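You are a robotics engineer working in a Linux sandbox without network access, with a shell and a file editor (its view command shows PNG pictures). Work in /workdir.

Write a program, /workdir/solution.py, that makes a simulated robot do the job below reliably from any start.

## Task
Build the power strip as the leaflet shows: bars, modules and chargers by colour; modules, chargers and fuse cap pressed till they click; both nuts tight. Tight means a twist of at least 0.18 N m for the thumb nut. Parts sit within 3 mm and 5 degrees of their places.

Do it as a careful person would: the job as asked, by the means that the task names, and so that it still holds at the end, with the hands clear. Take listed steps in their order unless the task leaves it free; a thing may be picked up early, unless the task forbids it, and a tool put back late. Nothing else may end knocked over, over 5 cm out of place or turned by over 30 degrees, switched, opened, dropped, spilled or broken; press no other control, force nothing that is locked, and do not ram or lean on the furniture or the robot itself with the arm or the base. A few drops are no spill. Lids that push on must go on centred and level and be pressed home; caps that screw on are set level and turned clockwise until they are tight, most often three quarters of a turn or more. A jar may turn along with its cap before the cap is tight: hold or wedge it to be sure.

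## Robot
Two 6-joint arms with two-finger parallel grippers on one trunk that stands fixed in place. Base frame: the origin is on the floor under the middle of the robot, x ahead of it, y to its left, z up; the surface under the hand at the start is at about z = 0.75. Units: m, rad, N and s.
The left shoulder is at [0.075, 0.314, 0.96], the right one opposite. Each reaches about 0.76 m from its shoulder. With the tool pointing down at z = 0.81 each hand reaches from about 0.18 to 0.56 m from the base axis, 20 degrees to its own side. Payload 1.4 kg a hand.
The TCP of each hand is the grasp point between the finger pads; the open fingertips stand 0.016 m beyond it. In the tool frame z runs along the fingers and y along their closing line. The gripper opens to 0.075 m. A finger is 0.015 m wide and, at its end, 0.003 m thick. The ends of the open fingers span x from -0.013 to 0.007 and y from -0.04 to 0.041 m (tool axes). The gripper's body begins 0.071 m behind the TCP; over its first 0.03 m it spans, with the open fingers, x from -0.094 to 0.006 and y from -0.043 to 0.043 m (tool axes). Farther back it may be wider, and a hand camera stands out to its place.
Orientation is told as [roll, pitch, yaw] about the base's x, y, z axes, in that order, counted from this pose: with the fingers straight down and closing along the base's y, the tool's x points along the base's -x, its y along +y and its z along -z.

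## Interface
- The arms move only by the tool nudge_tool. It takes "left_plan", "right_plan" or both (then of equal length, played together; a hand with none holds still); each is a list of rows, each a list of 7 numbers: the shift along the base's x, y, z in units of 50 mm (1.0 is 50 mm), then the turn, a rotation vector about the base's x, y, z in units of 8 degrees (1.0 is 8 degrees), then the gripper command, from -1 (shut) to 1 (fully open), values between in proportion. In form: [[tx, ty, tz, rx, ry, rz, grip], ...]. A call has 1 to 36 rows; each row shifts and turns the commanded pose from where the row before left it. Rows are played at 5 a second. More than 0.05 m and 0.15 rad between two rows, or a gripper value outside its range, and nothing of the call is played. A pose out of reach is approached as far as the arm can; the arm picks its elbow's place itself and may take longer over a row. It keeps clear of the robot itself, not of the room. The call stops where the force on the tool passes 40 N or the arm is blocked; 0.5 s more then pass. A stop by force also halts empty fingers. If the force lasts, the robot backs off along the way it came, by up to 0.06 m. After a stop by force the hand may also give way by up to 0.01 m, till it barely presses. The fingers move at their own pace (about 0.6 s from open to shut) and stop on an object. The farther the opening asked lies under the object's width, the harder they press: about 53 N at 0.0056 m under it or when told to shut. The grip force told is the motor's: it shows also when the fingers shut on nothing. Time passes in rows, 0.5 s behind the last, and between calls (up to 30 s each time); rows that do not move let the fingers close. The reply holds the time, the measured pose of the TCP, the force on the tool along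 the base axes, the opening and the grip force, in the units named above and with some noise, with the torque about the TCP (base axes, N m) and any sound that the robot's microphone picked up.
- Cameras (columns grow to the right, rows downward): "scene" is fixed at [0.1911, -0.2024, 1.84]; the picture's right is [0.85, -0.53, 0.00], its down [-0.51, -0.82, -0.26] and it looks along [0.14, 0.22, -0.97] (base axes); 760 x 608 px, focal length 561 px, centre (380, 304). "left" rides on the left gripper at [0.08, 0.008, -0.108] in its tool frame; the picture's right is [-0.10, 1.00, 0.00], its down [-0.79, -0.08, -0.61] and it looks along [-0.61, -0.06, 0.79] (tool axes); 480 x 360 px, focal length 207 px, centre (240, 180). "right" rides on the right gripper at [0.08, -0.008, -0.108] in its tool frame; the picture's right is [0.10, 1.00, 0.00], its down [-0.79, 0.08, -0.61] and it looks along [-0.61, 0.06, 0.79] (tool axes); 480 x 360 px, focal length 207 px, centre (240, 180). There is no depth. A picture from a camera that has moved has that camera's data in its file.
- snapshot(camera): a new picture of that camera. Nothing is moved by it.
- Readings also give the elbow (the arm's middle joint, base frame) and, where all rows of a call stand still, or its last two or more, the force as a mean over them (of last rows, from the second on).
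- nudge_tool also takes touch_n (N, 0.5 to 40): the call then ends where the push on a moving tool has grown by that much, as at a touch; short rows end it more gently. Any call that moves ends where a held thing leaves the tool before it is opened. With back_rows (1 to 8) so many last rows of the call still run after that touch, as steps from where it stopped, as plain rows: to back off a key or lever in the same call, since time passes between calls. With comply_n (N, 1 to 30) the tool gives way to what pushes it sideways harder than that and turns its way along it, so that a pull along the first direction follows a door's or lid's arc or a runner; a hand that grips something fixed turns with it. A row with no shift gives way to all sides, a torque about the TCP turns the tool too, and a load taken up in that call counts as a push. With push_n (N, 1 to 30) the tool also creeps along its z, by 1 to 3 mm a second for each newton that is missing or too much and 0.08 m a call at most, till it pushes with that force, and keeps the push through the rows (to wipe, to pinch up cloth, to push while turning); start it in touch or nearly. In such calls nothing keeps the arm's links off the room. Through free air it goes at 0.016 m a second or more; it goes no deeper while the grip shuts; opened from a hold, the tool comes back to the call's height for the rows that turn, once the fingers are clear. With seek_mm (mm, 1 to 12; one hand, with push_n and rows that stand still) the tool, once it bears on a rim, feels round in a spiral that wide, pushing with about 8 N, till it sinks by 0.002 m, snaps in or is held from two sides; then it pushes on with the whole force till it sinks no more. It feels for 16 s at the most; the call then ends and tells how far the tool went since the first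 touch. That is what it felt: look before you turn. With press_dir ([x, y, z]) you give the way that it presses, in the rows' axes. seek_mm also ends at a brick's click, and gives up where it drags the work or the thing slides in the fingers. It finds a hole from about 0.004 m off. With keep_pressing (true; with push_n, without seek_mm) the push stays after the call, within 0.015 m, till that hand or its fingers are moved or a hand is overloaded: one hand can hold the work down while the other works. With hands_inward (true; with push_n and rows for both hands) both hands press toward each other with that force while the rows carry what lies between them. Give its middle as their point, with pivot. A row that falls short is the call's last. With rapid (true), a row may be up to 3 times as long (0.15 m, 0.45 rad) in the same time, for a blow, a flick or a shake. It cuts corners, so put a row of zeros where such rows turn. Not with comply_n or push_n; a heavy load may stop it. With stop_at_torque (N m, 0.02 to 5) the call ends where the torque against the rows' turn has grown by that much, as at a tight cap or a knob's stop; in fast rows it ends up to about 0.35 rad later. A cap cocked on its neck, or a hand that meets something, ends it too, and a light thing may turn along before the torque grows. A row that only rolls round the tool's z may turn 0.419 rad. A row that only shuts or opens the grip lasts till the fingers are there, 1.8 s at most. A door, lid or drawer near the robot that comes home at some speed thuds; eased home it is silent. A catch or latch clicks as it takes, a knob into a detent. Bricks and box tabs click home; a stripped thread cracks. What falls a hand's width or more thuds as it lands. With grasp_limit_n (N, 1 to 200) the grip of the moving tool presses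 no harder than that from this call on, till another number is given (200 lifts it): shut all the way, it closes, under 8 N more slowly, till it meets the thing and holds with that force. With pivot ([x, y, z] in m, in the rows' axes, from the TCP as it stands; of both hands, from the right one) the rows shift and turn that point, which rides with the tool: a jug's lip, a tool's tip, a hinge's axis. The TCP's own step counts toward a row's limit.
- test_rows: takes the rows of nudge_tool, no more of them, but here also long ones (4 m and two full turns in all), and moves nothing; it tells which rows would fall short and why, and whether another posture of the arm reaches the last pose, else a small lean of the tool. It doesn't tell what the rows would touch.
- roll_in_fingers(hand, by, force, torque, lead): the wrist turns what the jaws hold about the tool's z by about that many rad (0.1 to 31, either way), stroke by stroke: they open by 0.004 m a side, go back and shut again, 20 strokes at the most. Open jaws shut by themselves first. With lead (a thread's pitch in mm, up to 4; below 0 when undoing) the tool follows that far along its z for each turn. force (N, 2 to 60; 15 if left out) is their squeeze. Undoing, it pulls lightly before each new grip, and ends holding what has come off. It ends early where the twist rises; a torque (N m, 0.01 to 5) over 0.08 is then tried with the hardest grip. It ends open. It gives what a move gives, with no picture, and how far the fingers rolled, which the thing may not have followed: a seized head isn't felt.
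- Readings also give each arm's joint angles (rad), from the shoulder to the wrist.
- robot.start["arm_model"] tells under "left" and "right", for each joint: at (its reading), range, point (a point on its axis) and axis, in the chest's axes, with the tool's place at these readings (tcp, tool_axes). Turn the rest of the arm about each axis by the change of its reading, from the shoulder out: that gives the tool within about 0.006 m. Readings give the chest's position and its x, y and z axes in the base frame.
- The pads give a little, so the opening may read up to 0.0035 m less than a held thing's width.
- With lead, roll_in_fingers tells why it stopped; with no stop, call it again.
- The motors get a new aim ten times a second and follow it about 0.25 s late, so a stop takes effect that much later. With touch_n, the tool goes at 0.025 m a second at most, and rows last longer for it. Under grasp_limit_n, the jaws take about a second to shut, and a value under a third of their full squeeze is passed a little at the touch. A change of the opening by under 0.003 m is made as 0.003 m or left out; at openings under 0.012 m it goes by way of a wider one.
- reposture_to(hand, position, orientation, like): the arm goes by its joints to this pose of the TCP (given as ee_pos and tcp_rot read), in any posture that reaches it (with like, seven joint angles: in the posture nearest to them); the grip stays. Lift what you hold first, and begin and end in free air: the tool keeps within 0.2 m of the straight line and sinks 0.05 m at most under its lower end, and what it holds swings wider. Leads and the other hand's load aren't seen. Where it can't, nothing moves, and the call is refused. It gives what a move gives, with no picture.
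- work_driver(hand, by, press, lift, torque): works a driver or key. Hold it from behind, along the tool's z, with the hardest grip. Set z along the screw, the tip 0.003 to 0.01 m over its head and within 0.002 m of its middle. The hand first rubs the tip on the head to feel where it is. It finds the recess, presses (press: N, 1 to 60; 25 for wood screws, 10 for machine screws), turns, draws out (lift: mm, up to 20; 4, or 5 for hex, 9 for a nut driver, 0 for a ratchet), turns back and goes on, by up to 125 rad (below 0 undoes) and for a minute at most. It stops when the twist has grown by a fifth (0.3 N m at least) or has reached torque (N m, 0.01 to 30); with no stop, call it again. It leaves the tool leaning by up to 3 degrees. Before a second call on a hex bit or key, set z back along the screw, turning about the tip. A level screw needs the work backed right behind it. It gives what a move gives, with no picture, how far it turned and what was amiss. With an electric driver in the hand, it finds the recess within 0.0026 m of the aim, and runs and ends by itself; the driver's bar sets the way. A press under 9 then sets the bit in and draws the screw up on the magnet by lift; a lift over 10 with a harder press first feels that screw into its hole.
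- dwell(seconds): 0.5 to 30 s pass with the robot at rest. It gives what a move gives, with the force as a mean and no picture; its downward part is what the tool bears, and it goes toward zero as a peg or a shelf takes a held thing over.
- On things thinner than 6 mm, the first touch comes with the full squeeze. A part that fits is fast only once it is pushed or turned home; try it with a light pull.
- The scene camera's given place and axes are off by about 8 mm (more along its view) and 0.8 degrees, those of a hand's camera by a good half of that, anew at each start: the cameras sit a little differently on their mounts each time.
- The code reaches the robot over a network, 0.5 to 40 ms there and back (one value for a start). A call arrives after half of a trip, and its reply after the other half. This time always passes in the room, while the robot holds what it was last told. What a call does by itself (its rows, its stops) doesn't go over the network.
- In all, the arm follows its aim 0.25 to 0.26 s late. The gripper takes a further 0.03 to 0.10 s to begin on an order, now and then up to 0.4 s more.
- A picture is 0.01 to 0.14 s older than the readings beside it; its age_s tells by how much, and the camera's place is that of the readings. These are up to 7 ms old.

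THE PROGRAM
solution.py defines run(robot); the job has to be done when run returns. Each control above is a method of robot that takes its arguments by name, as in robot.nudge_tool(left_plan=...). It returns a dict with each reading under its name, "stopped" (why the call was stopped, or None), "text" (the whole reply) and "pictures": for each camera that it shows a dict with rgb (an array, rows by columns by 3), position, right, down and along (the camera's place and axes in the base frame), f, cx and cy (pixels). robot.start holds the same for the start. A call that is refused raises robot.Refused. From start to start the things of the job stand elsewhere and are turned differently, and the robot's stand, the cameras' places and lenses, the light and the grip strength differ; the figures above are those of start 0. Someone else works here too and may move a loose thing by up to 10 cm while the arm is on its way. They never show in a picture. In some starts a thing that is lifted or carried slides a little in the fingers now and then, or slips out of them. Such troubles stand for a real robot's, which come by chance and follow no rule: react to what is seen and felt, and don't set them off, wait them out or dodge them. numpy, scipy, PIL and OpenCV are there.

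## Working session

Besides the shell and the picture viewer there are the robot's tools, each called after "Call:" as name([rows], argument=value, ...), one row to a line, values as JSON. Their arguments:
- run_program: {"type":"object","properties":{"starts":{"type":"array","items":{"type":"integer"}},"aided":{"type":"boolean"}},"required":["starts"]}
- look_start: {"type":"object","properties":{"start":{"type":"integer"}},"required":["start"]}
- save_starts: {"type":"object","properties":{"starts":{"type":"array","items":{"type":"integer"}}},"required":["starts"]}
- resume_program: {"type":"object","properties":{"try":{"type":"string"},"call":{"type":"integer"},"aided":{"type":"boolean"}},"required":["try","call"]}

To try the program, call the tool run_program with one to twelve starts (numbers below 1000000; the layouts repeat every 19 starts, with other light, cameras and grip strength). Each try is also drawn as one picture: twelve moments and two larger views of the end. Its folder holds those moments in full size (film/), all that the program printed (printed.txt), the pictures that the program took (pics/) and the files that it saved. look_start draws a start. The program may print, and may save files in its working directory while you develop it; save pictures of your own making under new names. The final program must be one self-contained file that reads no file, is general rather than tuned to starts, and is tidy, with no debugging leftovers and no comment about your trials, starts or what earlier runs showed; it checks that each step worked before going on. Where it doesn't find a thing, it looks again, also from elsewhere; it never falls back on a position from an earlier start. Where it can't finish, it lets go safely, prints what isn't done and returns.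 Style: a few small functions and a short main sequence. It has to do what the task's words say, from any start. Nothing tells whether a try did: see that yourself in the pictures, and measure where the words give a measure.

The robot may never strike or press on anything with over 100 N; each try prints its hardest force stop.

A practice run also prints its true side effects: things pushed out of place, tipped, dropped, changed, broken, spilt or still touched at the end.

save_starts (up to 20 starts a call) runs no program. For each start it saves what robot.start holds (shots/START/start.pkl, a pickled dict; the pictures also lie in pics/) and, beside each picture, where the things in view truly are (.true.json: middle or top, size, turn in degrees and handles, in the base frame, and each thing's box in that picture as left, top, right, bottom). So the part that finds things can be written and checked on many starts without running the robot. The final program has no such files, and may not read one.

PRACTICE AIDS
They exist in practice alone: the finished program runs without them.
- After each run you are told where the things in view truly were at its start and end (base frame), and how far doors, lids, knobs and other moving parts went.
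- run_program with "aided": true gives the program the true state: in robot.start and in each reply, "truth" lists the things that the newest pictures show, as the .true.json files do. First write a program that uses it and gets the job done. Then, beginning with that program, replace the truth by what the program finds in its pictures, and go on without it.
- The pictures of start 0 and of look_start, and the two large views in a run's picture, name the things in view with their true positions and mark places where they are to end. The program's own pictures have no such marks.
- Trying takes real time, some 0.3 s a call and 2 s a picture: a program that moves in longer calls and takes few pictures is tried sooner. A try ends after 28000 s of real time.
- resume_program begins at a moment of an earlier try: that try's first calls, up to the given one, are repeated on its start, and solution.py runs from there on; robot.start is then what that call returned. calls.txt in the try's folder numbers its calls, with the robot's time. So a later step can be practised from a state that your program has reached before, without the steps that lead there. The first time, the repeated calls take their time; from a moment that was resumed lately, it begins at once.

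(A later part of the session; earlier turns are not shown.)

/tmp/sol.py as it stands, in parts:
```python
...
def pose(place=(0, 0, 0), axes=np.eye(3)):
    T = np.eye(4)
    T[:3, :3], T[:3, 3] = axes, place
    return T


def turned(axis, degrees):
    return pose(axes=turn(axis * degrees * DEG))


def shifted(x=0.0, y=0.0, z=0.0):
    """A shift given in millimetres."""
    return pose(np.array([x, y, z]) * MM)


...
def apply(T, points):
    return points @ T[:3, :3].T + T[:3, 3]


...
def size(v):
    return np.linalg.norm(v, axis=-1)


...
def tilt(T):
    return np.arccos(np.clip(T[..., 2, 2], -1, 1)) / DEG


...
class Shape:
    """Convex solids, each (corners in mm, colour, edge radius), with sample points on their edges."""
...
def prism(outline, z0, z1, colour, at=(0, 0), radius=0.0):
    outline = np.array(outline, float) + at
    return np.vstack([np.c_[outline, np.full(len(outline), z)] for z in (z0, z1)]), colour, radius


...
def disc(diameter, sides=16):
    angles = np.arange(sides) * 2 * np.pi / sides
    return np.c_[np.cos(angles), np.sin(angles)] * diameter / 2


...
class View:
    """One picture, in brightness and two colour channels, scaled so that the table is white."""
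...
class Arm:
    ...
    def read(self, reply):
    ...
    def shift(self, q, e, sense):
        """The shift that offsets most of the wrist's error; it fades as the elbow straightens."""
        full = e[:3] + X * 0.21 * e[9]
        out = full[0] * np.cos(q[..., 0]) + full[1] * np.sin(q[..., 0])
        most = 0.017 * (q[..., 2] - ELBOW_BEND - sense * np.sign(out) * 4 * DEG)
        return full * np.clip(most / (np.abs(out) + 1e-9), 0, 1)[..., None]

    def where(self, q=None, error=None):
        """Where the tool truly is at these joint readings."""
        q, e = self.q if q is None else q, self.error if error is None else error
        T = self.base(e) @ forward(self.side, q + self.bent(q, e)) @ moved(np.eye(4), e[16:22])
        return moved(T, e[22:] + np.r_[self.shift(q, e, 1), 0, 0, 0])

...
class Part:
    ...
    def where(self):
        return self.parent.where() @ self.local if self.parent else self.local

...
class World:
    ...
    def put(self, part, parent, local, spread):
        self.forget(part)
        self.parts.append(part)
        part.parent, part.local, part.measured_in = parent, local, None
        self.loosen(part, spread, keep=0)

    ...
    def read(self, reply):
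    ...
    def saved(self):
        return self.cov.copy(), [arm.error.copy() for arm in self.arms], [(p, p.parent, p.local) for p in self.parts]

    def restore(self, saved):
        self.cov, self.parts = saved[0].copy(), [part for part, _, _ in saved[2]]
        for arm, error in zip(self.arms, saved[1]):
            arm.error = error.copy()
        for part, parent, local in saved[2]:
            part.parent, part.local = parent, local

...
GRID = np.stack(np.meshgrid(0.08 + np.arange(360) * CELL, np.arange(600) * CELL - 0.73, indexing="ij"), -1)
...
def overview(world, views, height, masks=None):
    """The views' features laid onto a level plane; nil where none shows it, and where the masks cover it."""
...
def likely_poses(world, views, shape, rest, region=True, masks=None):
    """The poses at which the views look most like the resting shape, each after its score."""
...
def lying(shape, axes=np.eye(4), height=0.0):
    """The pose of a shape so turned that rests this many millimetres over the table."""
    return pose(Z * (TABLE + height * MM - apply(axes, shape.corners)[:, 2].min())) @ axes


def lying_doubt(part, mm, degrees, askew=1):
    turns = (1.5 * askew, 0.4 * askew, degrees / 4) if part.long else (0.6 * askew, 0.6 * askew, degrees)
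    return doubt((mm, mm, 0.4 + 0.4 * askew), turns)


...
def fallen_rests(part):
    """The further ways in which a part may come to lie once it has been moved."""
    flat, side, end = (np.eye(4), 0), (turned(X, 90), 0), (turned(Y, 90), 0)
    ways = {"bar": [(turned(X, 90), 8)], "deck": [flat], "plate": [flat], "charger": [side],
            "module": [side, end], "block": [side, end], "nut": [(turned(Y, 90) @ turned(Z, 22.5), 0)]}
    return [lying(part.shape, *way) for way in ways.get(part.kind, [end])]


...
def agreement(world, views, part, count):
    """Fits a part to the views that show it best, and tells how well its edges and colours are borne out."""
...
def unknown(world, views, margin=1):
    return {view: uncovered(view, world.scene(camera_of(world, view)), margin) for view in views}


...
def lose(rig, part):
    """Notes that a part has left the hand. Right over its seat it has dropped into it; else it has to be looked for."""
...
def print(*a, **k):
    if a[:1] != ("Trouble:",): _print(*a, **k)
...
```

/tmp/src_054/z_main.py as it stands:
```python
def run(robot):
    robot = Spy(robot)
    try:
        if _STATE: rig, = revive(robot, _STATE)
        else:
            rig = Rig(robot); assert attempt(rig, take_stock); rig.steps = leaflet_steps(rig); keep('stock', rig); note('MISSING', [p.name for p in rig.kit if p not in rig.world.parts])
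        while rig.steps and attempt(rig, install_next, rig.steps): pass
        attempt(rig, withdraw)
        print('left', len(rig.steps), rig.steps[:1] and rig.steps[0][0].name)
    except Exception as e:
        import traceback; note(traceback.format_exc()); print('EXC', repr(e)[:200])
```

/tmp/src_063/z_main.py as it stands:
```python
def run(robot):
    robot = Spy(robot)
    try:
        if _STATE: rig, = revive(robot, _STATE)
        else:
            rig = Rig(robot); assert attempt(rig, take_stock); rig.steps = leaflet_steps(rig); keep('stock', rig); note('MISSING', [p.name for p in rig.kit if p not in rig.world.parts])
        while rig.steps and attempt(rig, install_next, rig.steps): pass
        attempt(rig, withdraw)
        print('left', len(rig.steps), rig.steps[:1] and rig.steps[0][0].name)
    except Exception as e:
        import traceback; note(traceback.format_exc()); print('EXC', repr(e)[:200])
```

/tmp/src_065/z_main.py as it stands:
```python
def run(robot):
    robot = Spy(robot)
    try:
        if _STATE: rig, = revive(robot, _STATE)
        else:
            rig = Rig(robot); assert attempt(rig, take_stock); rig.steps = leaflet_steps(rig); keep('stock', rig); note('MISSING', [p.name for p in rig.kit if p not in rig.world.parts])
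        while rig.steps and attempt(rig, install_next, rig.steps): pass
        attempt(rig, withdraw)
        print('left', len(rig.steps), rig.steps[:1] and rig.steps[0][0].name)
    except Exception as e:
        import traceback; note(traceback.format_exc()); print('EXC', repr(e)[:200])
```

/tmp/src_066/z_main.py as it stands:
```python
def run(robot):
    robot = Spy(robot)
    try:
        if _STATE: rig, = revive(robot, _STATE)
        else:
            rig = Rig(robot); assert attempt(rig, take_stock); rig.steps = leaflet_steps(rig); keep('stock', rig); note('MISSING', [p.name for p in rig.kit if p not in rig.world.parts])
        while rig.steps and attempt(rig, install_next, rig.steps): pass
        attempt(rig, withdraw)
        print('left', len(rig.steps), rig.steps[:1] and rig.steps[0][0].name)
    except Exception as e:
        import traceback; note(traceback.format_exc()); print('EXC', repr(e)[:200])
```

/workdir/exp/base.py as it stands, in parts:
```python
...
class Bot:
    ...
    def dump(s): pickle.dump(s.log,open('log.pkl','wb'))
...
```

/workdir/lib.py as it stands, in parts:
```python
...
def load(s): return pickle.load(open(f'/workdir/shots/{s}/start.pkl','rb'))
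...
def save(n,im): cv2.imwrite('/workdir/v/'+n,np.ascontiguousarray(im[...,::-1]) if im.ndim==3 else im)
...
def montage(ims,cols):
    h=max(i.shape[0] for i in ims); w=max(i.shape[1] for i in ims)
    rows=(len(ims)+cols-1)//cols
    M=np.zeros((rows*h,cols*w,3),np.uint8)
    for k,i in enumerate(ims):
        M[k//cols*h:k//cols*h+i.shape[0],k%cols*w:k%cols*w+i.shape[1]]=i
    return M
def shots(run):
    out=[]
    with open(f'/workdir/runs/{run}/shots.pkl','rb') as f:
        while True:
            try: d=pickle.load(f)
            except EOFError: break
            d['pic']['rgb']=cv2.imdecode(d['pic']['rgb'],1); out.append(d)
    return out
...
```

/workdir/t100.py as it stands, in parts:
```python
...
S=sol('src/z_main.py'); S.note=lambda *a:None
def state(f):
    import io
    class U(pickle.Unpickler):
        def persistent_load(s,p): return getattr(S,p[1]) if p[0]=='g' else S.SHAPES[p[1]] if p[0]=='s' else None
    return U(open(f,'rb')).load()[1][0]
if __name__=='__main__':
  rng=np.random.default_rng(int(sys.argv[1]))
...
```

View /workdir/v/a.png

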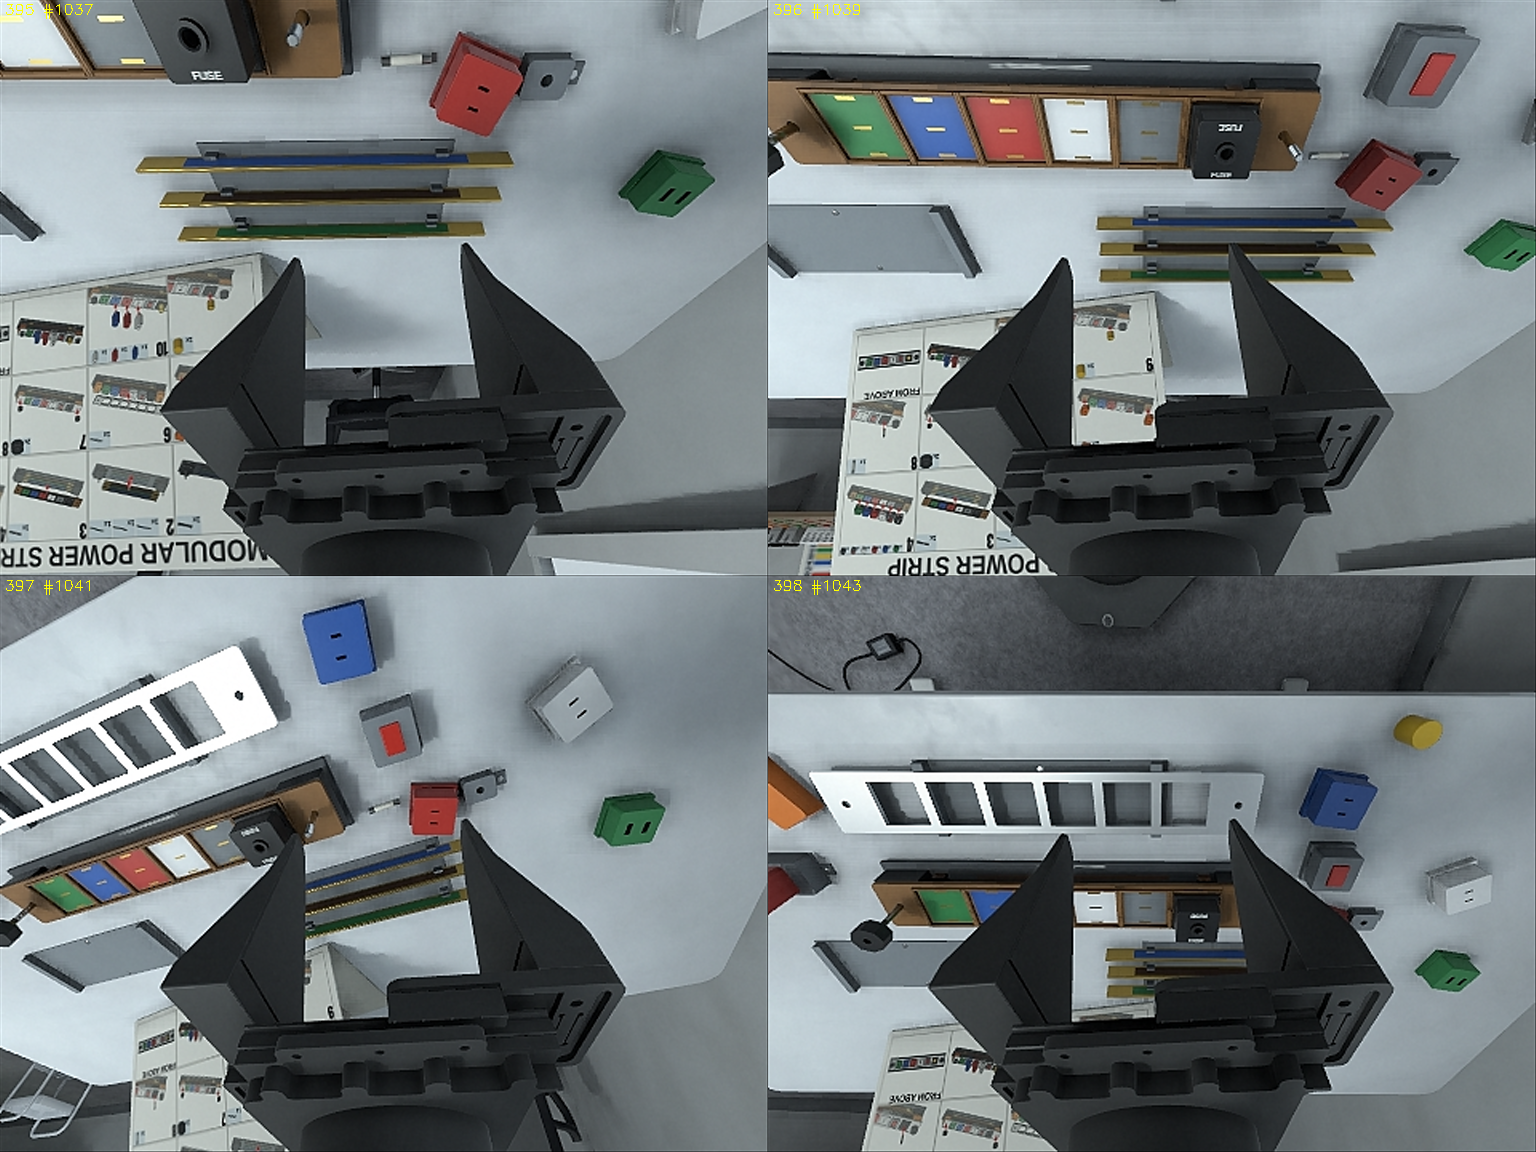

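```bash
cd /workdir && export OMP_NUM_THREADS=1; grep -l "^DROP fuse [0-9]" runs/0*/log.txt | tr '\n' ' '; cat > t102.py <<'EOF'
# cache: the first lookouts after each injected fuse drop
from t100 import *
import re,os
out=[]
for f in sorted(glob.glob('runs/0*/log.txt')):
    L=open(f).read().split('\n'); run=f.split('/')[1]
    i=[k for k,l in enumerate(L) if re.match(r'DROP fuse \d',l)]
    if not i or not os.path.exists(f'runs/{run}/shots.pkl'): continue
    i=i[0]; k=[j for j in range(i,len(L)) if L[j].startswith('KEEP')][0]
    ids=[int(l.split()[2]) for l in L[k:] if ' shot ' in l][:8]
    sh=[];n=0
    with open(f'runs/{run}/shots.pkl','rb') as fh:
        while n<=ids[-1]:
            d=pickle.load(fh)
            if n in ids: d['pic']['rgb']=cv2.imdecode(d['pic']['rgb'],1); sh.append(d)
            n+=1
    tr=[t for d in sh for t in d['truth'] or [] if t['name']=='cartridge fuse']
    print(run,L[i][:45],tr[:1] and (tr[0]['centre'],tr[0]['yaw'],tr[0]['tilt']))
    out.append((run,glob.glob(f'runs/{run}/state_{L[k].split()[1]}_*')[0],sh,tr[:1]))
pickle.dump(out,open('/tmp/fuses.pkl','wb'))
EOF
python3 t102.py; cat src/d_view.py; sed -n 1,20p src/c_parts.py
```

```text
runs/041_start153/log.txt runs/041_start164/log.txt runs/043_start154/log.txt runs/043_start160/log.txt runs/043_start165/log.txt runs/043_start167/log.txt runs/044_start152/log.txt runs/044_start153/log.txt runs/044_start156/log.txt runs/044_start161/log.txt runs/044_start162/log.txt runs/044_start165/log.txt runs/044_start166/log.txt runs/071_start57/log.txt runs/071_start58/log.txt runs/071_start59/log.txt runs/071_start61/log.txt runs/071_start63/log.txt runs/071_start64/log.txt runs/071_start66/log.txt runs/071_start68/log.txt runs/071_start71/log.txt runs/071_start74/log.txt 071_start57 DROP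 fuse 7 16 [405.2 332.5 817. ] on chassis ([0.41, 0.394, 0.781], 9.0, 90)
071_start58 DROP fuse 3 11 [556.8 214.3 820.3] on chassis ([0.555, 0.271, 0.794], -90.0, 0)
071_start59 DROP fuse 7 15 [411.4 182.7 819.9] on chassis ([0.441, 0.281, 0.753], -33.0, 90)
071_start61 DROP fuse 3 15 [412.1 383.5 802. ] on chassis ([0.405, 0.436, 0.768], -92.0, 0)
071_start63 DROP fuse 9 15 [448.1 208.5 846.7] on chassis []
071_start64 DROP fuse 7 32 [422.1 303.3 802.9] on chassis ([0.374, 0.326, 0.753], 2.0, 90)
071_start66 DROP fuse 9 12 [477.5 172.5 834.2] on chassis ([0.494, 0.265, 0.753], -175.0, 90)
071_start68 DROP fuse 9 12 [489.1 116.8 836.6] on chassis ([0.505, 0.172, 0.766], -101.0, 0)
071_start71 DROP fuse 3 14 [459.4 189.5 806.1] on chassis ([0.481, 0.231, 0.753], -92.0, 90)
071_start74 DROP fuse 9 15 [401.4 108.3 850.2] on chassis ([0.44, 0.142, 0.753], -154.0, 90)
# ---------------------------------------------------------------- pictures

OPPONENT = np.array([[0.33, 0.33, 0.33], [0.7, -0.7, 0], [0.4, 0.4, -0.8]], np.float32)


class View:
    """One picture, in brightness and two colour channels, scaled so that the table is white."""

    def __init__(self, picture, arm=None, postures=None):
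        self.arm, self.postures, self.free = arm, postures, None
        self.focal, self.centre = picture["f"], np.array([picture["cx"], picture["cy"]]) - 0.5
        rgb = np.asarray(picture["rgb"], np.float32)
        self.extent = np.array(rgb.shape[1::-1])
        few = rgb[::4, ::4].reshape(-1, 3)
        grey = few[np.ptp(few, axis=1) <= 0.3 * few.max(1) + 5]
        low, high = np.percentile(grey.sum(1), [70, 92])
        white = grey[(grey.sum(1) >= low) & (grey.sum(1) <= high)].mean(0)
        self.image = rgb / np.maximum(white, 40) @ OPPONENT.T

    def pixels(self, points):
        return self.centre + self.focal * points[..., :2] / np.maximum(points[..., 2:], 1e-3)

    def rays(self, pixels):
        return np.c_[(pixels - self.centre) / self.focal, np.ones(len(pixels))]

    def inside(self, pixels, margin=3):
        return ((pixels >= margin) & (pixels <= self.extent - 1 - margin)).all(-1)

    @lru_cache(12)
    def slopes(self, blur):
        smooth = cv2.GaussianBlur(self.image, (0, 0), blur)
        return [cv2.Scharr(smooth, -1, k, 1 - k, scale=np.hypot(blur, 1.1) * 2.5 / 32) for k in (1, 0)]

    def change(self, pixels, across, blur):
        """Change of colour over an edge at these pixels (samples x places x 2), along each sample's normal."""
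        pixels = np.ascontiguousarray(pixels, np.float32)
        return sum(cv2.remap(slope, pixels, None, cv2.INTER_LINEAR) * across[:, k, None, None].astype(np.float32)
                   for k, slope in enumerate(self.slopes(blur)))


def first_hit(view, scene, pixels):
    """Depth and colour that the scene, a list of (shape, pose in the camera's frame), shows at the pixels."""
    depth, colour = np.full(len(pixels), 9.0), np.ones((len(pixels), 3))
    for shape, T in scene:
        corners = apply(T, shape.corners)
        box = view.pixels(corners)
        near = np.flatnonzero(((pixels >= box.min(0)) & (pixels <= box.max(0))).all(1))
        if len(near) and corners[:, 2].max() > 0:
            hit, solid = shape.cast(T, view.rays(pixels[near]))
            closer = hit < depth[near]
            depth[near[closer]], colour[near[closer]] = hit[closer], shape.colours[solid[closer]]
    return depth, colour


def visible_edges(view, shape, T, others=(), most=500):
    """The edge points of a shape at T that nothing hides from the view."""
    points, faces = apply(T, shape.points), shape.faces @ T[:3, :3].T
    facing = np.einsum("nfk,nk->nf", faces, points) < 0
    rim, outward = facing[:, 0] != facing[:, 1], unit(faces.sum(1))
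    sharp = (faces[:, 0] * faces[:, 1]).sum(1) < 0.8
    keep = np.flatnonzero((rim | (sharp & facing.all(1))) & (points[:, 2] > 0.02) & view.inside(view.pixels(points)))
    keep = keep[np.argsort(np.random.default_rng(0).random(len(keep)) * points[keep, 2] ** 2)[:3 * most]]
    points, outward, radius = points[keep], outward[keep], shape.radius[keep] * sharp[keep, None]
    side = unit(np.cross(points, shape.tangents[keep] @ T[:3, :3].T))
    side *= np.where((side * outward).sum(1) < 0, -1, 1)[:, None]
    across = unit(side[:, :2])
    probes = view.pixels(points) + np.array([-1.3, -0.25, 0.25, 1.3])[:, None, None] * across
    depth, colour = first_hit(view, [(shape, T), *others], probes.reshape(-1, 2))
    depth, colour = depth.reshape(4, -1) - points[:, 2], colour.reshape(4, -1, 3)
    slack = np.where(sharp[keep], 1.5, 6) * points[:, 2] / view.focal
    contrast = (colour[2] + colour[3] - colour[0] - colour[1]) / 2 @ OPPONENT.T
    bend = np.abs(depth[0] - depth[1] - depth[2] + depth[3]) + np.abs(depth[1] - depth[2] - (depth[0] - depth[3]) / 5.2)
    own = (colour[1] == shape.colours[shape.owner[keep]]).all(1)
    good = own & (depth[1:3].min(0) > -slack) & (depth.min(0) > -6 * slack) & ((size(contrast) > 0.05) | (bend > 0.4 * slack))
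    contrast[(colour[1:3] == COLOURS["chrome"]).all(2).any(0)] = 0
    contrast[(colour[1:3] == COLOURS["brass"]).all(2).any(0), 0] = 0
    points += radius * (np.where(rim[keep, None], side, outward) - 1.41 * outward)
    good = np.flatnonzero(good)[:most]
    return Edges(view, apply(inv(T), points[good]), across[good], contrast[good], keep[good])


class Edges:
    """Edge points of one thing, their normals in a view, and the change of colour expected over each."""

    def __init__(self, view, points, across, contrast, index=None):
        self.view, self.points, self.across, self.plain, self.index = view, points, across, size(contrast) < 0.16, index
        self.gain = np.ones(contrast.shape, np.float32)
        self.gain[:, 0] = np.where(size(contrast[:, 1:]) > 0.14, np.minimum(2 * np.abs(contrast[:, 0]), 0.5), 1)
        self.contrast = np.float32(contrast * self.gain)
        self.weight = np.where(self.plain, 0.4, 1.0)

    def strength(self, pixels, blur):
        """How like its expected edge each point's surroundings are at these pixels; 1 is a clear edge."""
        change = self.view.change(pixels, self.across, blur) * self.gain[:, None]
        along = np.einsum("nkc,nc->nk", change, unit(self.contrast))
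        astray = np.sqrt(np.maximum(np.einsum("nkc,nkc->nk", change, change) - along ** 2, 0))
        coloured = (along - 0.6 * astray) / (0.03 + 0.25 * size(self.contrast)[:, None])
        return np.where(self.plain[:, None], np.abs(change[..., 0]) / 0.09, np.maximum(coloured, 0))

    def scores(self, poses, blur):
        """Share of the edges that the picture bears out, for each of many poses."""
        points = np.einsum("kij,nj->nki", poses[:, :3, :3], self.points, optimize=True) + poses[:, :3, 3]
        return self.weight @ np.tanh(0.6 * self.strength(self.view.pixels(points), blur)) / max(self.weight.sum(), 1e-9)

    def offsets(self, T, reach):
        """Pixels from each point to the nearest fitting edge, its weight, and how a step of T changes them."""
        points = apply(T, self.points)
        steps = np.arange(-reach - 0.5, reach + 0.6, 0.5)
        s = self.strength(self.view.pixels(points)[:, None] + steps[:, None] * self.across[:, None], 0.7)
        peak = (s[:, 1:-1] >= s[:, :-2]) & (s[:, 1:-1] > s[:, 2:]) & (s[:, 1:-1] > 0.45)
        merit = peak * np.tanh(0.6 * s[:, 1:-1]) * np.exp(-0.8 * (steps[1:-1] / reach) ** 2)
        row, best = np.arange(len(s)), merit.argmax(1) + 1
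        before, top, after = s[row, best - 1], s[row, best], s[row, best + 1]
        offset = steps[best] + 0.25 * np.clip((after - before) / np.maximum(2 * top - before - after, 1e-6), -1, 1)
        pull = np.c_[self.across, -(self.across * points[:, :2]).sum(1) / points[:, 2]] * self.view.focal / points[:, 2:]
        slope = np.c_[pull, np.cross(points - T[:3, 3], pull)]
        return offset, self.weight * (merit.max(1) > 0) * np.minimum(top, 1), slope


def best_guess(sights, shape, T, spread):
    """The best-fitting of many poses drawn around T with this covariance, narrowed down round by round.

    Each sight is a view, the pose of T's frame before its camera, and the other shapes that it shows."""
    random, root = np.random.default_rng(1), np.linalg.cholesky(spread + 1e-14 * np.eye(6))
    mean, shrunk, best = np.zeros(6), np.eye(6), T
    for _ in range(7):
        draws = mean + np.vstack([np.zeros(6), random.normal(size=(700, 6))]) @ shrunk.T
        poses, scores, scatter = many_moved(T, draws @ root.T), -0.002 * size(draws) ** 2, 0
        for view, frame, others in sights:
            edges, shown = visible_edges(view, shape, frame @ best, others, 160), frame @ poses
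            if len(edges.points) >= 10:
                scatter = np.median([size(view.pixels(shown[:, :3, :3] @ p + shown[:, :3, 3]).std(0)) for p in edges.points[:9]])
                scores += edges.scores(shown, float(np.clip(np.round(scatter / 3), 1, 4))) / len(sights)
        order = np.argsort(-scores)[:30]
        mean, best = draws[order[0]], poses[order[0]]
        if scatter < 2.5 / len(sights):
            break
        shrunk = np.linalg.cholesky(np.cov(draws[order].T) + 0.05 * shrunk @ shrunk.T)
    return best


def colour_votes(view, shape, T, others):
    """For pixels that should show a shape: the brightness expected there, and whether the colour is like its own."""
    inner = shape.body.min(0) + np.ptp(shape.body, axis=0) * np.random.default_rng(3).uniform(0.15, 0.85, (200, 3))
    pixels = view.pixels(apply(T, inner))
    pixels = pixels[view.inside(pixels)].round()
    depth, solid = shape.cast(T, view.rays(pixels))
    shown = (depth < first_hit(view, others, pixels)[0]) & shape.matt[solid]
    seen, wanted = view.image[tuple(pixels[shown].astype(int).T[::-1])], shape.colours[solid[shown]] @ OPPONENT.T
    tint, hue = seen[:, 1:] / (seen[:, :1] + 0.05), wanted[:, 1:] / (wanted[:, :1] + 0.05)
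    nearest = hue * np.clip((tint * hue).sum(1) / (size(hue) ** 2 + 1e-6), 0.35, 1.8)[:, None]
    light = seen[:, 0] / wanted[:, 0]
    return np.c_[wanted[:, 0], (size(tint - nearest) < 0.13 + 0.12 * size(nearest)) & (light > 0.25) & (light < 2.2)]


def colour_fit(votes):
    """From 0.3 to 1: how well the worst of a shape's main colours is borne out."""
    groups = [votes[votes[:, 0] == light, 1] for light in np.unique(votes[:, 0])]
    return min([1.0] + [0.3 + 1.2 * group.mean() for group in groups if len(group) > max(15, len(votes) / 4)])


def weigh(lines, weight, slope, offset):
    """Least-squares sums for edge points, where each straight line may show a quarter of a pixel off as a whole."""
    rows, members = np.c_[slope, offset], (np.unique(lines)[:, None] == lines) * weight
    sums = members @ rows
    total = rows.T @ (rows * weight[:, None]) - sums.T @ (sums / (members.sum(1, keepdims=True) + 16))
    return total[:6, :6], total[:6, 6]


def fit_shape(view, shape, expected, spread, others):
    """Fits a shape to a view. Gives its pose, the share of edges found, and the evidence as (information, pull)."""
    T, prior = best_guess([(view, np.eye(4), others)], shape, expected, spread), np.linalg.inv(spread + 1e-14 * np.eye(6))
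    for reaches in ((3, 2.5), (2, 1.5, 1.5)):
        edges = visible_edges(view, shape, T, others)
        if len(edges.points) < 10:
            return T, 0.0, None
        for reach in reaches:
            offset, weight, slope = edges.offsets(T, reach)
            share = edges.weight @ ((weight > 0) & (np.abs(offset) < 0.9)) / edges.weight.sum()
            information, pull = weigh(shape.lines[edges.index], 4 * weight / (1 + (3 * offset / reach) ** 2), slope, offset)
            pull += information @ gap(T, expected)
            T = moved(expected, np.linalg.solve(information + prior, pull))
    return T, share, (information, pull)


COLOURS = {
    "slate": (0.43, 0.44, 0.45), "black": (0.24, 0.24, 0.25), "hole": (0.05, 0.05, 0.05), "grey": (0.60, 0.61, 0.63),
    "silver": (0.95, 0.96, 0.97), "white": (1.05, 1.05, 1.05), "brown": (0.50, 0.33, 0.23), "green": (0.28, 0.60, 0.35),
    "blue": (0.26, 0.43, 0.79), "red": (0.86, 0.29, 0.26), "tan": (0.66, 0.46, 0.29), "brass": (0.64, 0.53, 0.26),
    "orange": (1.06, 0.62, 0.30), "yellow": (0.91, 0.73, 0.22), "chrome": (0.7, 0.7, 0.7), "paper": (0.8, 0.8, 0.76),
    "gleam": (0.58, 0.50, 0.27), "shade": (0.18, 0.18, 0.15), "ochre": (0.50, 0.38, 0.08)}
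BARS = {"brown": -19, "green": 0, "blue": 19}
BAYS = {"black": -125, "grey": -75, "white": -25, "red": 25, "blue": 75, "green": 125}
CHARGERS = ("white", "red", "blue")
ENDS = (-1, 1)
STUD, STUD_TOP = 172, 69


def chassis_solids():
    solids = [prism(oblong(390, 74), 2, 8, "slate")]
    for end in ENDS:
        solids += [prism(oblong(43.5, 57.5), 8, 28, "black", (end * 168.2, 0)),
                   prism(disc(5.1, 12), 28, STUD_TOP, "chrome", (end * STUD, 0))]
    for colour, y in BARS.items():
        solids.append(decal(oblong(200, 6.2), 8, colour, (0, y)))
```

```bash
cd /workdir && export OMP_NUM_THREADS=1 && for f in runs/04[134]_*/log.txt; do grep -A2 "^DROP fuse [0-9]" $f | sed -E "s/'size': \[[^]]*\], //; s/, 'foot_top_z': \[[^]]*\]//; s/on chassis.*//; s/ +/ /g; s/TRUE fuse est.*true//" | sed -n '1p;3p' | tr '\n' ' ' | awk -v f=${f:5:12} 'NF{print f,$0}'; done; cat > t103.py <<'EOF'
from t100 import *
def cases():
  for run,st,sh,tr in pickle.load(open('/tmp/fuses.pkl','rb')):
    rig=state(st); fuse=[p for p in rig.kit if p.name=='fuse'][0]; S.lose(rig,fuse)
    for a in rig.arms: a.held=None
    views=[S.View(d['pic'],rig.arms[d['arm']=='right'],[(a['reading'],a['q'],a['play'],a['width']) for a in d['arms']]) for d in sh[:4]]
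    yield run,rig,fuse,views,(tr[0] if tr else None)
if __name__=='__main__':
  ims=[]
  for run,rig,fuse,views,tr in cases():
    c=np.array(tr['centre']) if tr else fuse.where()[:3,3]; w=rig.world
    i,j=((c[:2]-S.GRID[0,0])/S.CELL).round().astype(int)
    for masks in (None,S.unknown(w,views)):
        im=S.overview(w,views,0.755,masks)[i-30:i+30,j-30:j+30,0]/0.6+0.9
        ims.append(cv2.resize(np.uint8(np.clip(im*220,0,255)),None,fx=5,fy=5,interpolation=cv2.INTER_NEAREST)[...,None].repeat(3,2))
    cv2.putText(ims[-2],run[-2:],(5,20),0,.7,(255,0,0),2)
    fuse.shape=S.FALLEN_FUSE
    rest=(S.fallen_rests if not tr or tr['tilt']>45 else S.usual_rests)(fuse)[0]
    f=S.likely_poses(w,views,fuse.shape,rest,S.size(S.GRID-fuse.where()[:2,3])<0.16,masks)
    print(run,[(round(float(s),2),int(S.size(S.apply(T,fuse.shape.middle)[:2]-c[:2])*1e3)) for s,T in f[:12]])
  save('a.png',montage(ims,6))
EOF
python3 t103.py
```

```text
041_start153 DROP fuse 2 11 [556.5 235.2 803.6]  #1406 shot 538 left 
041_start164 DROP fuse 8 15 [402. 173.3 838.3]  #1224 shot 477 left 
043_start154 DROP fuse 8 15 [402.1 168.3 838.3]  #1265 shot 492 left 
043_start160 DROP fuse 9 15 [451.6 97.4 842.5]  #1720 shot 732 left 
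043_start165 DROP fuse 5 16 [411.7 219.1 807.9]  #1343 shot 527 left 
043_start167 DROP fuse 5 15 [402.8 264.7 808.3]  #2480 shot 971 left 
044_start152 DROP fuse 6 16 [407.4 350.6 814.1]  #529 shot 251 left 
044_start153 DROP fuse 5 11 [553.7 176.2 830.3]  #417 shot 197 left 
044_start156 DROP fuse 5 15 [406.1 351.5 811.5]  #418 shot 195 left 
044_start161 DROP fuse 9 12 [476.7 174.3 832.5]  #640 shot 306 left 
044_start162 DROP fuse 9 12 [488. 264.4 833.1]  #685 shot 316 left 
044_start165 DROP fuse 7 15 [409.2 183.9 824.9]  #671 shot 313 left 
044_start166 DROP fuse 8 14 [450.4 108.4 832.6]  #644 shot 281 left 
071_start57 [(0.69, 175), (0.65, 176), (0.62, 36), (0.6, 136), (0.6, 35), (0.6, 156), (0.6, 155), (0.6, 149), (0.59, 26), (0.59, 37), (0.58, 26), (0.56, 84)]
071_start58 [(0.62, 80), (0.62, 195), (0.61, 33), (0.6, 105), (0.59, 31), (0.58, 89), (0.57, 61), (0.57, 150), (0.55, 180), (0.55, 102), (0.54, 131), (0.54, 83)]
071_start59 [(0.67, 203), (0.66, 188), (0.65, 188), (0.65, 205), (0.65, 205), (0.65, 206), (0.58, 262), (0.58, 251), (0.58, 44), (0.58, 46), (0.57, 41), (0.56, 40)]
071_start61 [(0.77, 8), (0.62, 175), (0.6, 210), (0.59, 48), (0.58, 83), (0.58, 107), (0.57, 168), (0.56, 120), (0.56, 60), (0.54, 51), (0.53, 39), (0.53, 41)]
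071_start63 [(0.73, 142), (0.71, 143), (0.67, 95), (0.65, 152), (0.65, 124), (0.65, 96), (0.65, 124), (0.62, 149), (0.62, 112), (0.62, 59), (0.61, 132), (0.6, 135)]
071_start64 [(0.64, 148), (0.63, 33), (0.63, 52), (0.62, 148), (0.61, 34), (0.6, 53), (0.58, 18), (0.58, 97), (0.57, 20), (0.52, 4), (0.51, 75), (0.51, 102)]
071_start66 [(0.7, 54), (0.69, 190), (0.68, 191), (0.68, 227), (0.67, 130), (0.67, 131), (0.67, 157), (0.67, 157), (0.64, 52), (0.62, 85), (0.61, 66), (0.61, 98)]
071_start68 [(0.64, 103), (0.62, 69), (0.61, 82), (0.6, 62), (0.6, 184), (0.59, 73), (0.58, 76), (0.57, 133), (0.55, 65), (0.53, 32), (0.53, 164), (0.51, 56)]
071_start71 [(0.72, 203), (0.58, 143), (0.58, 166), (0.58, 16), (0.57, 118), (0.56, 15), (0.56, 7), (0.56, 185), (0.54, 183), (0.53, 17), (0.52, 105), (0.51, 86)]
071_start74 [(0.7, 205), (0.64, 57), (0.63, 56), (0.6, 116), (0.59, 114), (0.57, 193), (0.57, 49), (0.55, 194), (0.55, 50), (0.55, 86), (0.55, 86), (0.52, 149)]
```

View /workdir/v/a.png

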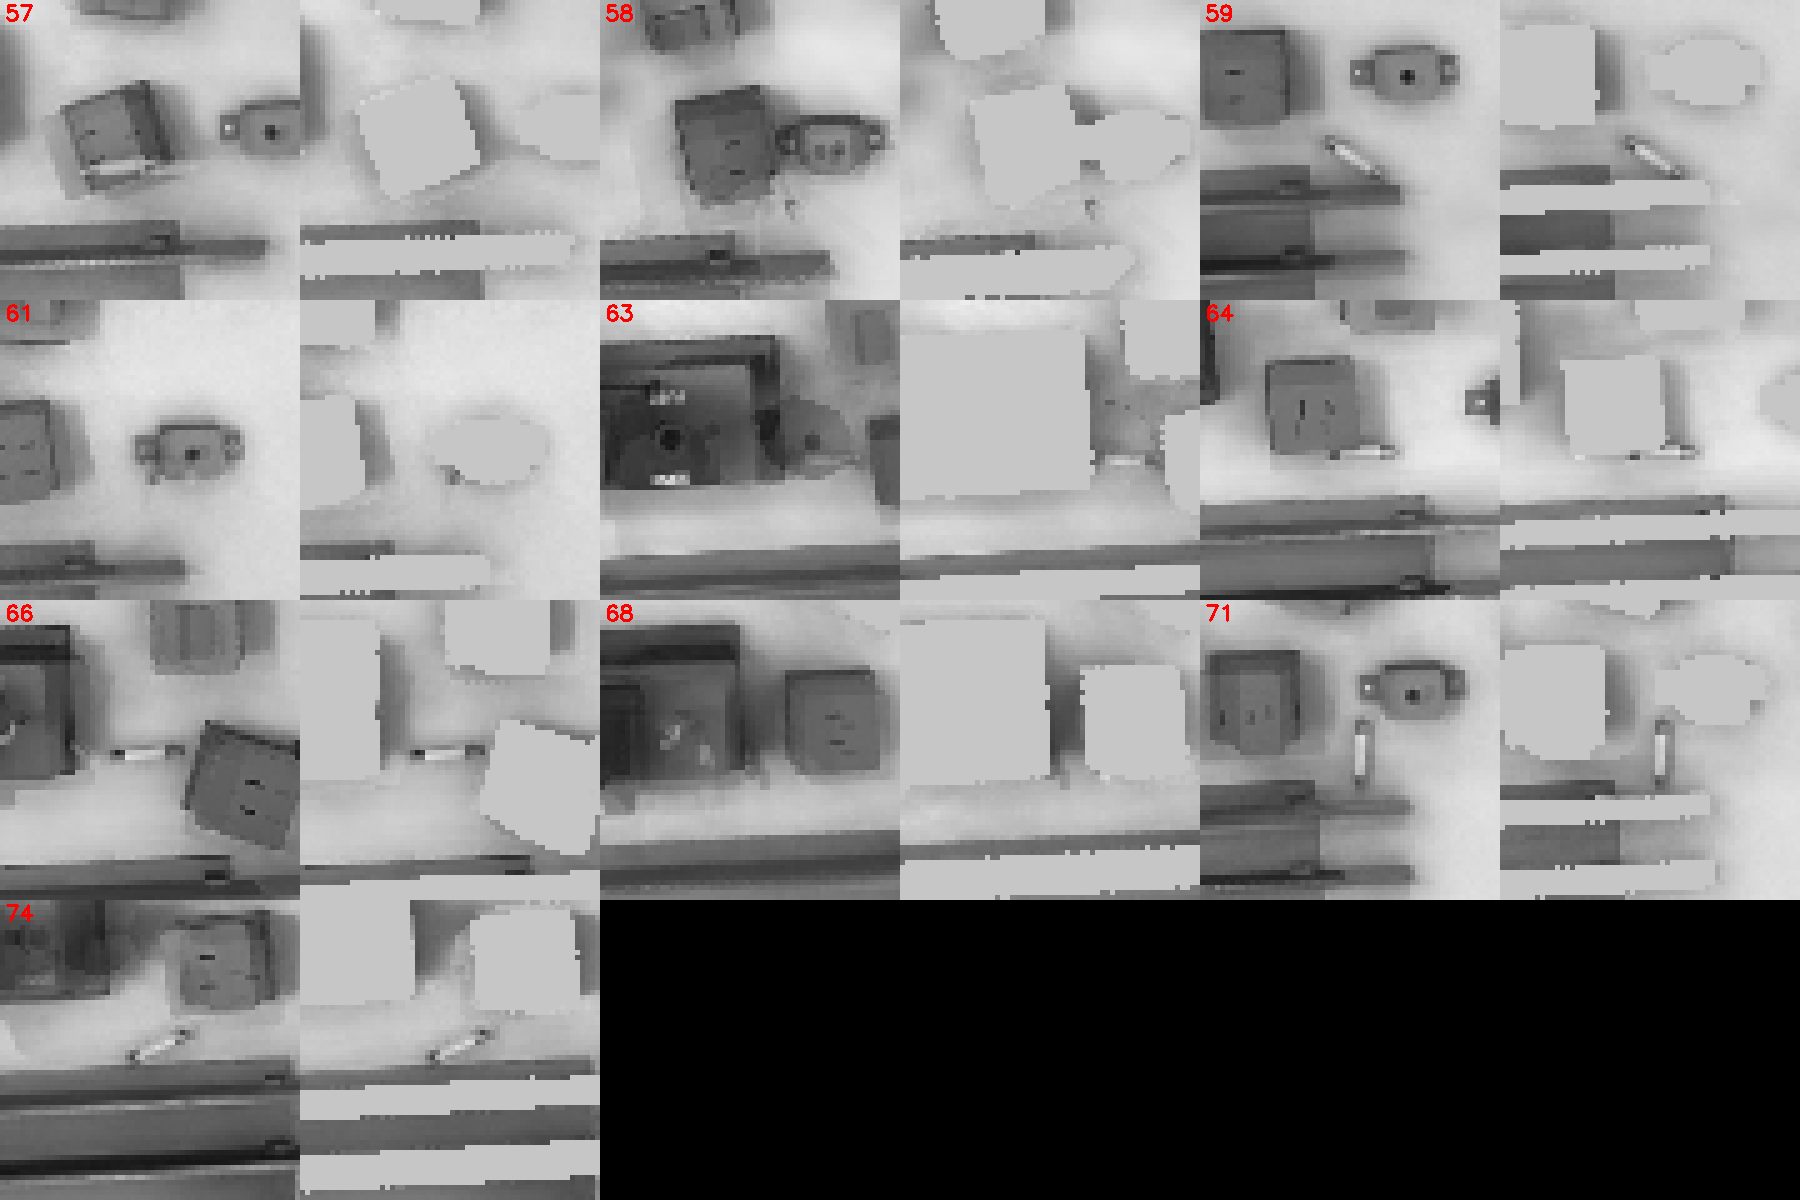

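```bash
cd /workdir && export OMP_NUM_THREADS=1 && cat > t104.py <<'EOF'
from t103 import *
from scipy import ndimage
def specks(w,views,h,r=2.6):
    im=S.overview(w,views,S.TABLE+h*1e-3)[...,0]
    ring=np.uint8(np.abs(np.hypot(*np.mgrid[-4:5,-4:5])-r)<0.5)
    return cv2.dilate(cv2.erode(im,ring)-cv2.GaussianBlur(im,(0,0),0.5),np.ones((2,2)))
def guesses(w,views,fuse,region,r):
    low,high=specks(w,views,4,r),specks(w,views,30,r)
    rests=[S.lying(fuse.shape)]+[S.turned(S.Z,y)@S.shifted(-16)@S.fallen_rests(fuse)[0] for y in range(0,180,10)]
    sc=np.array([np.minimum(low,high)]+[np.minimum(*[ndimage.shift(low,e*T[:2,2]*5.3,order=1) for e in (-1,1)]) for T in rests[1:]])*region
    best=sc.max(0); pk=np.argwhere((best>0)&(best==cv2.dilate(best,np.ones((9,9))))); pk=pk[np.argsort(-best[tuple(pk.T)])[:5]]
    return [(best[i,j],S.pose([*S.GRID[i,j],0])@rests[sc[:,i,j].argmax()]) for i,j in pk]
def shape(body,caps): return S.Shape([S.prism(S.disc(6,12),6,26,body),S.prism(S.disc(6.3,12),0,6,caps),S.prism(S.disc(6.3,12),26,32,caps)],1.5)
for run,rig,fuse,views,tr in cases():
    c=np.array(tr['centre']) if tr else np.array([0.452,0.231,0.753]); w=rig.world; fuse.shape=S.FALLEN_FUSE
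    region=S.size(S.GRID-fuse.where()[:2,3])<0.16
    for r in (2.4,3.1):
        f=guesses(w,views,fuse,region,r)
        print(run,r,tr and tr['tilt'],[(round(float(s),3),int(S.size(S.apply(T,fuse.shape.middle)[:2]-c[:2])*1e3),int(S.tilt(T))) for s,T in f])
    for b in ('paper','white'):
        fuse.shape=shape(b,'slate'); sv=w.saved(); o=[]
        for s,T in f:
            w.put(fuse,None,T,S.lying_doubt(fuse,2,5)); o.append(round(float(S.agreement(w,views,fuse,4)),2)); w.restore(sv)
        print('    ',b,o)
EOF
python3 t104.py
```

```text
071_start57 2.4 90 [(0.106, 178, 0), (0.106, 177, 0), (0.016, 143, 90), (0.015, 114, 90), (0.009, 12, 90)]
071_start57 3.1 90 [(0.089, 64, 0), (0.066, 154, 0), (0.038, 177, 0), (0.032, 140, 90), (0.018, 114, 90)]
     paper [0.0, 0.0, 0.0, 0.0, 0.0]
     white [0.0, 0.0, 0.0, 0.0, 0.0]
071_start58 2.4 0 [(0.036, 73, 90), (0.031, 16, 0), (0.031, 15, 0), (0.03, 11, 0), (0.03, 11, 0)]
071_start58 3.1 0 [(0.096, 167, 0), (0.061, 21, 90), (0.032, 13, 0), (0.032, 11, 0), (0.032, 13, 0)]
     paper [0.0, 0.25, 0.0, 0.0, 0.0]
     white [0.0, 0.29, 0.0, 0.0, 0.0]
071_start59 2.4 90 [(0.029, 179, 90), (0.007, 61, 0), (0.003, 58, 90), (0.002, 186, 90), (0.001, 79, 90)]
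071_start59 3.1 90 [(0.184, 48, 0), (0.072, 212, 0), (0.072, 210, 0), (0.036, 212, 0), (0.019, 179, 90)]
     paper [0.0, 0.0, 0.0, 0.24, 0.0]
     white [0.0, 0.0, 0.0, 0.19, 0.0]
071_start61 2.4 0 [(0.022, 150, 90), (0.013, 62, 90), (0.006, 84, 90), (0.006, 156, 90), (0.004, 141, 90)]
071_start61 3.1 0 [(0.115, 199, 0), (0.055, 136, 0), (0.047, 16, 0), (0.047, 19, 0), (0.044, 84, 90)]
     paper [0.0, 0.0, 0.12, 0.0, 0.0]
     white [0.0, 0.0, 0.09, 0.0, 0.0]
071_start63 2.4 None [(0.15, 146, 0), (0.15, 148, 0), (0.028, 59, 0), (0.011, 168, 0), (0.011, 171, 0)]
071_start63 3.1 None [(0.158, 148, 0), (0.158, 149, 0), (0.125, 138, 0), (0.125, 140, 0), (0.044, 59, 0)]
     paper [0.26, 0.0, 0.09, 0.0, 0.0]
     white [0.21, 0.0, 0.1, 0.09, 0.0]
071_start64 2.4 90 [(0.032, 14, 90), (0.026, 25, 0), (0.023, 119, 90), (0.017, 165, 90), (0.011, 93, 0)]
071_start64 3.1 90 [(0.11, 33, 0), (0.11, 32, 0), (0.046, 25, 0), (0.046, 27, 0), (0.037, 12, 90)]
     paper [0.0, 0.0, 0.0, 0.0, 0.93]
     white [0.0, 0.0, 0.0, 0.0, 0.91]
071_start66 2.4 90 [(0.137, 129, 0), (0.012, 134, 90), (0.01, 65, 0), (0.01, 52, 90), (0.005, 45, 0)]
071_start66 3.1 90 [(0.133, 129, 0), (0.065, 4, 90), (0.065, 2, 90), (0.064, 63, 90), (0.064, 63, 90)]
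     paper [0.0, 0.64, 0.64, 0.08, 0.0]
     white [0.0, 0.78, 0.74, 0.0, 0.0]
071_start68 2.4 0 [(0.034, 107, 90), (0.012, 96, 90), (0.012, 88, 0), (0.012, 98, 90), (0.009, 188, 90)]
071_start68 3.1 0 [(0.028, 179, 90), (0.02, 188, 90), (0.009, 160, 90), (0.009, 111, 0), (0.009, 109, 0)]
     paper [0.0, 0.13, 0.16, 0.0, 0.0]
     white [0.0, 0.3, 0.14, 0.05, 0.05]
071_start71 2.4 90 [(0.021, 116, 0), (0.018, 6, 90), (0.018, 4, 90), (0.018, 24, 90), (0.018, 86, 0)]
071_start71 3.1 90 [(0.071, 26, 90), (0.069, 4, 90), (0.022, 71, 90), (0.019, 24, 90), (0.009, 166, 90)]
     paper [0.64, 0.61, 0.0, 0.47, 0.0]
     white [0.69, 0.75, 0.0, 0.61, 0.0]
071_start74 2.4 90 [(0.055, 30, 90), (0.033, 56, 90), (0.025, 116, 90), (0.023, 67, 90), (0.02, 55, 90)]
071_start74 3.1 90 [(0.193, 127, 0), (0.193, 130, 0), (0.082, 28, 90), (0.082, 30, 90), (0.034, 67, 90)]
     paper [0.53, 0.24, 0.5, 0.53, 0.0]
     white [0.46, 0.23, 0.56, 0.5, 0.0]
```

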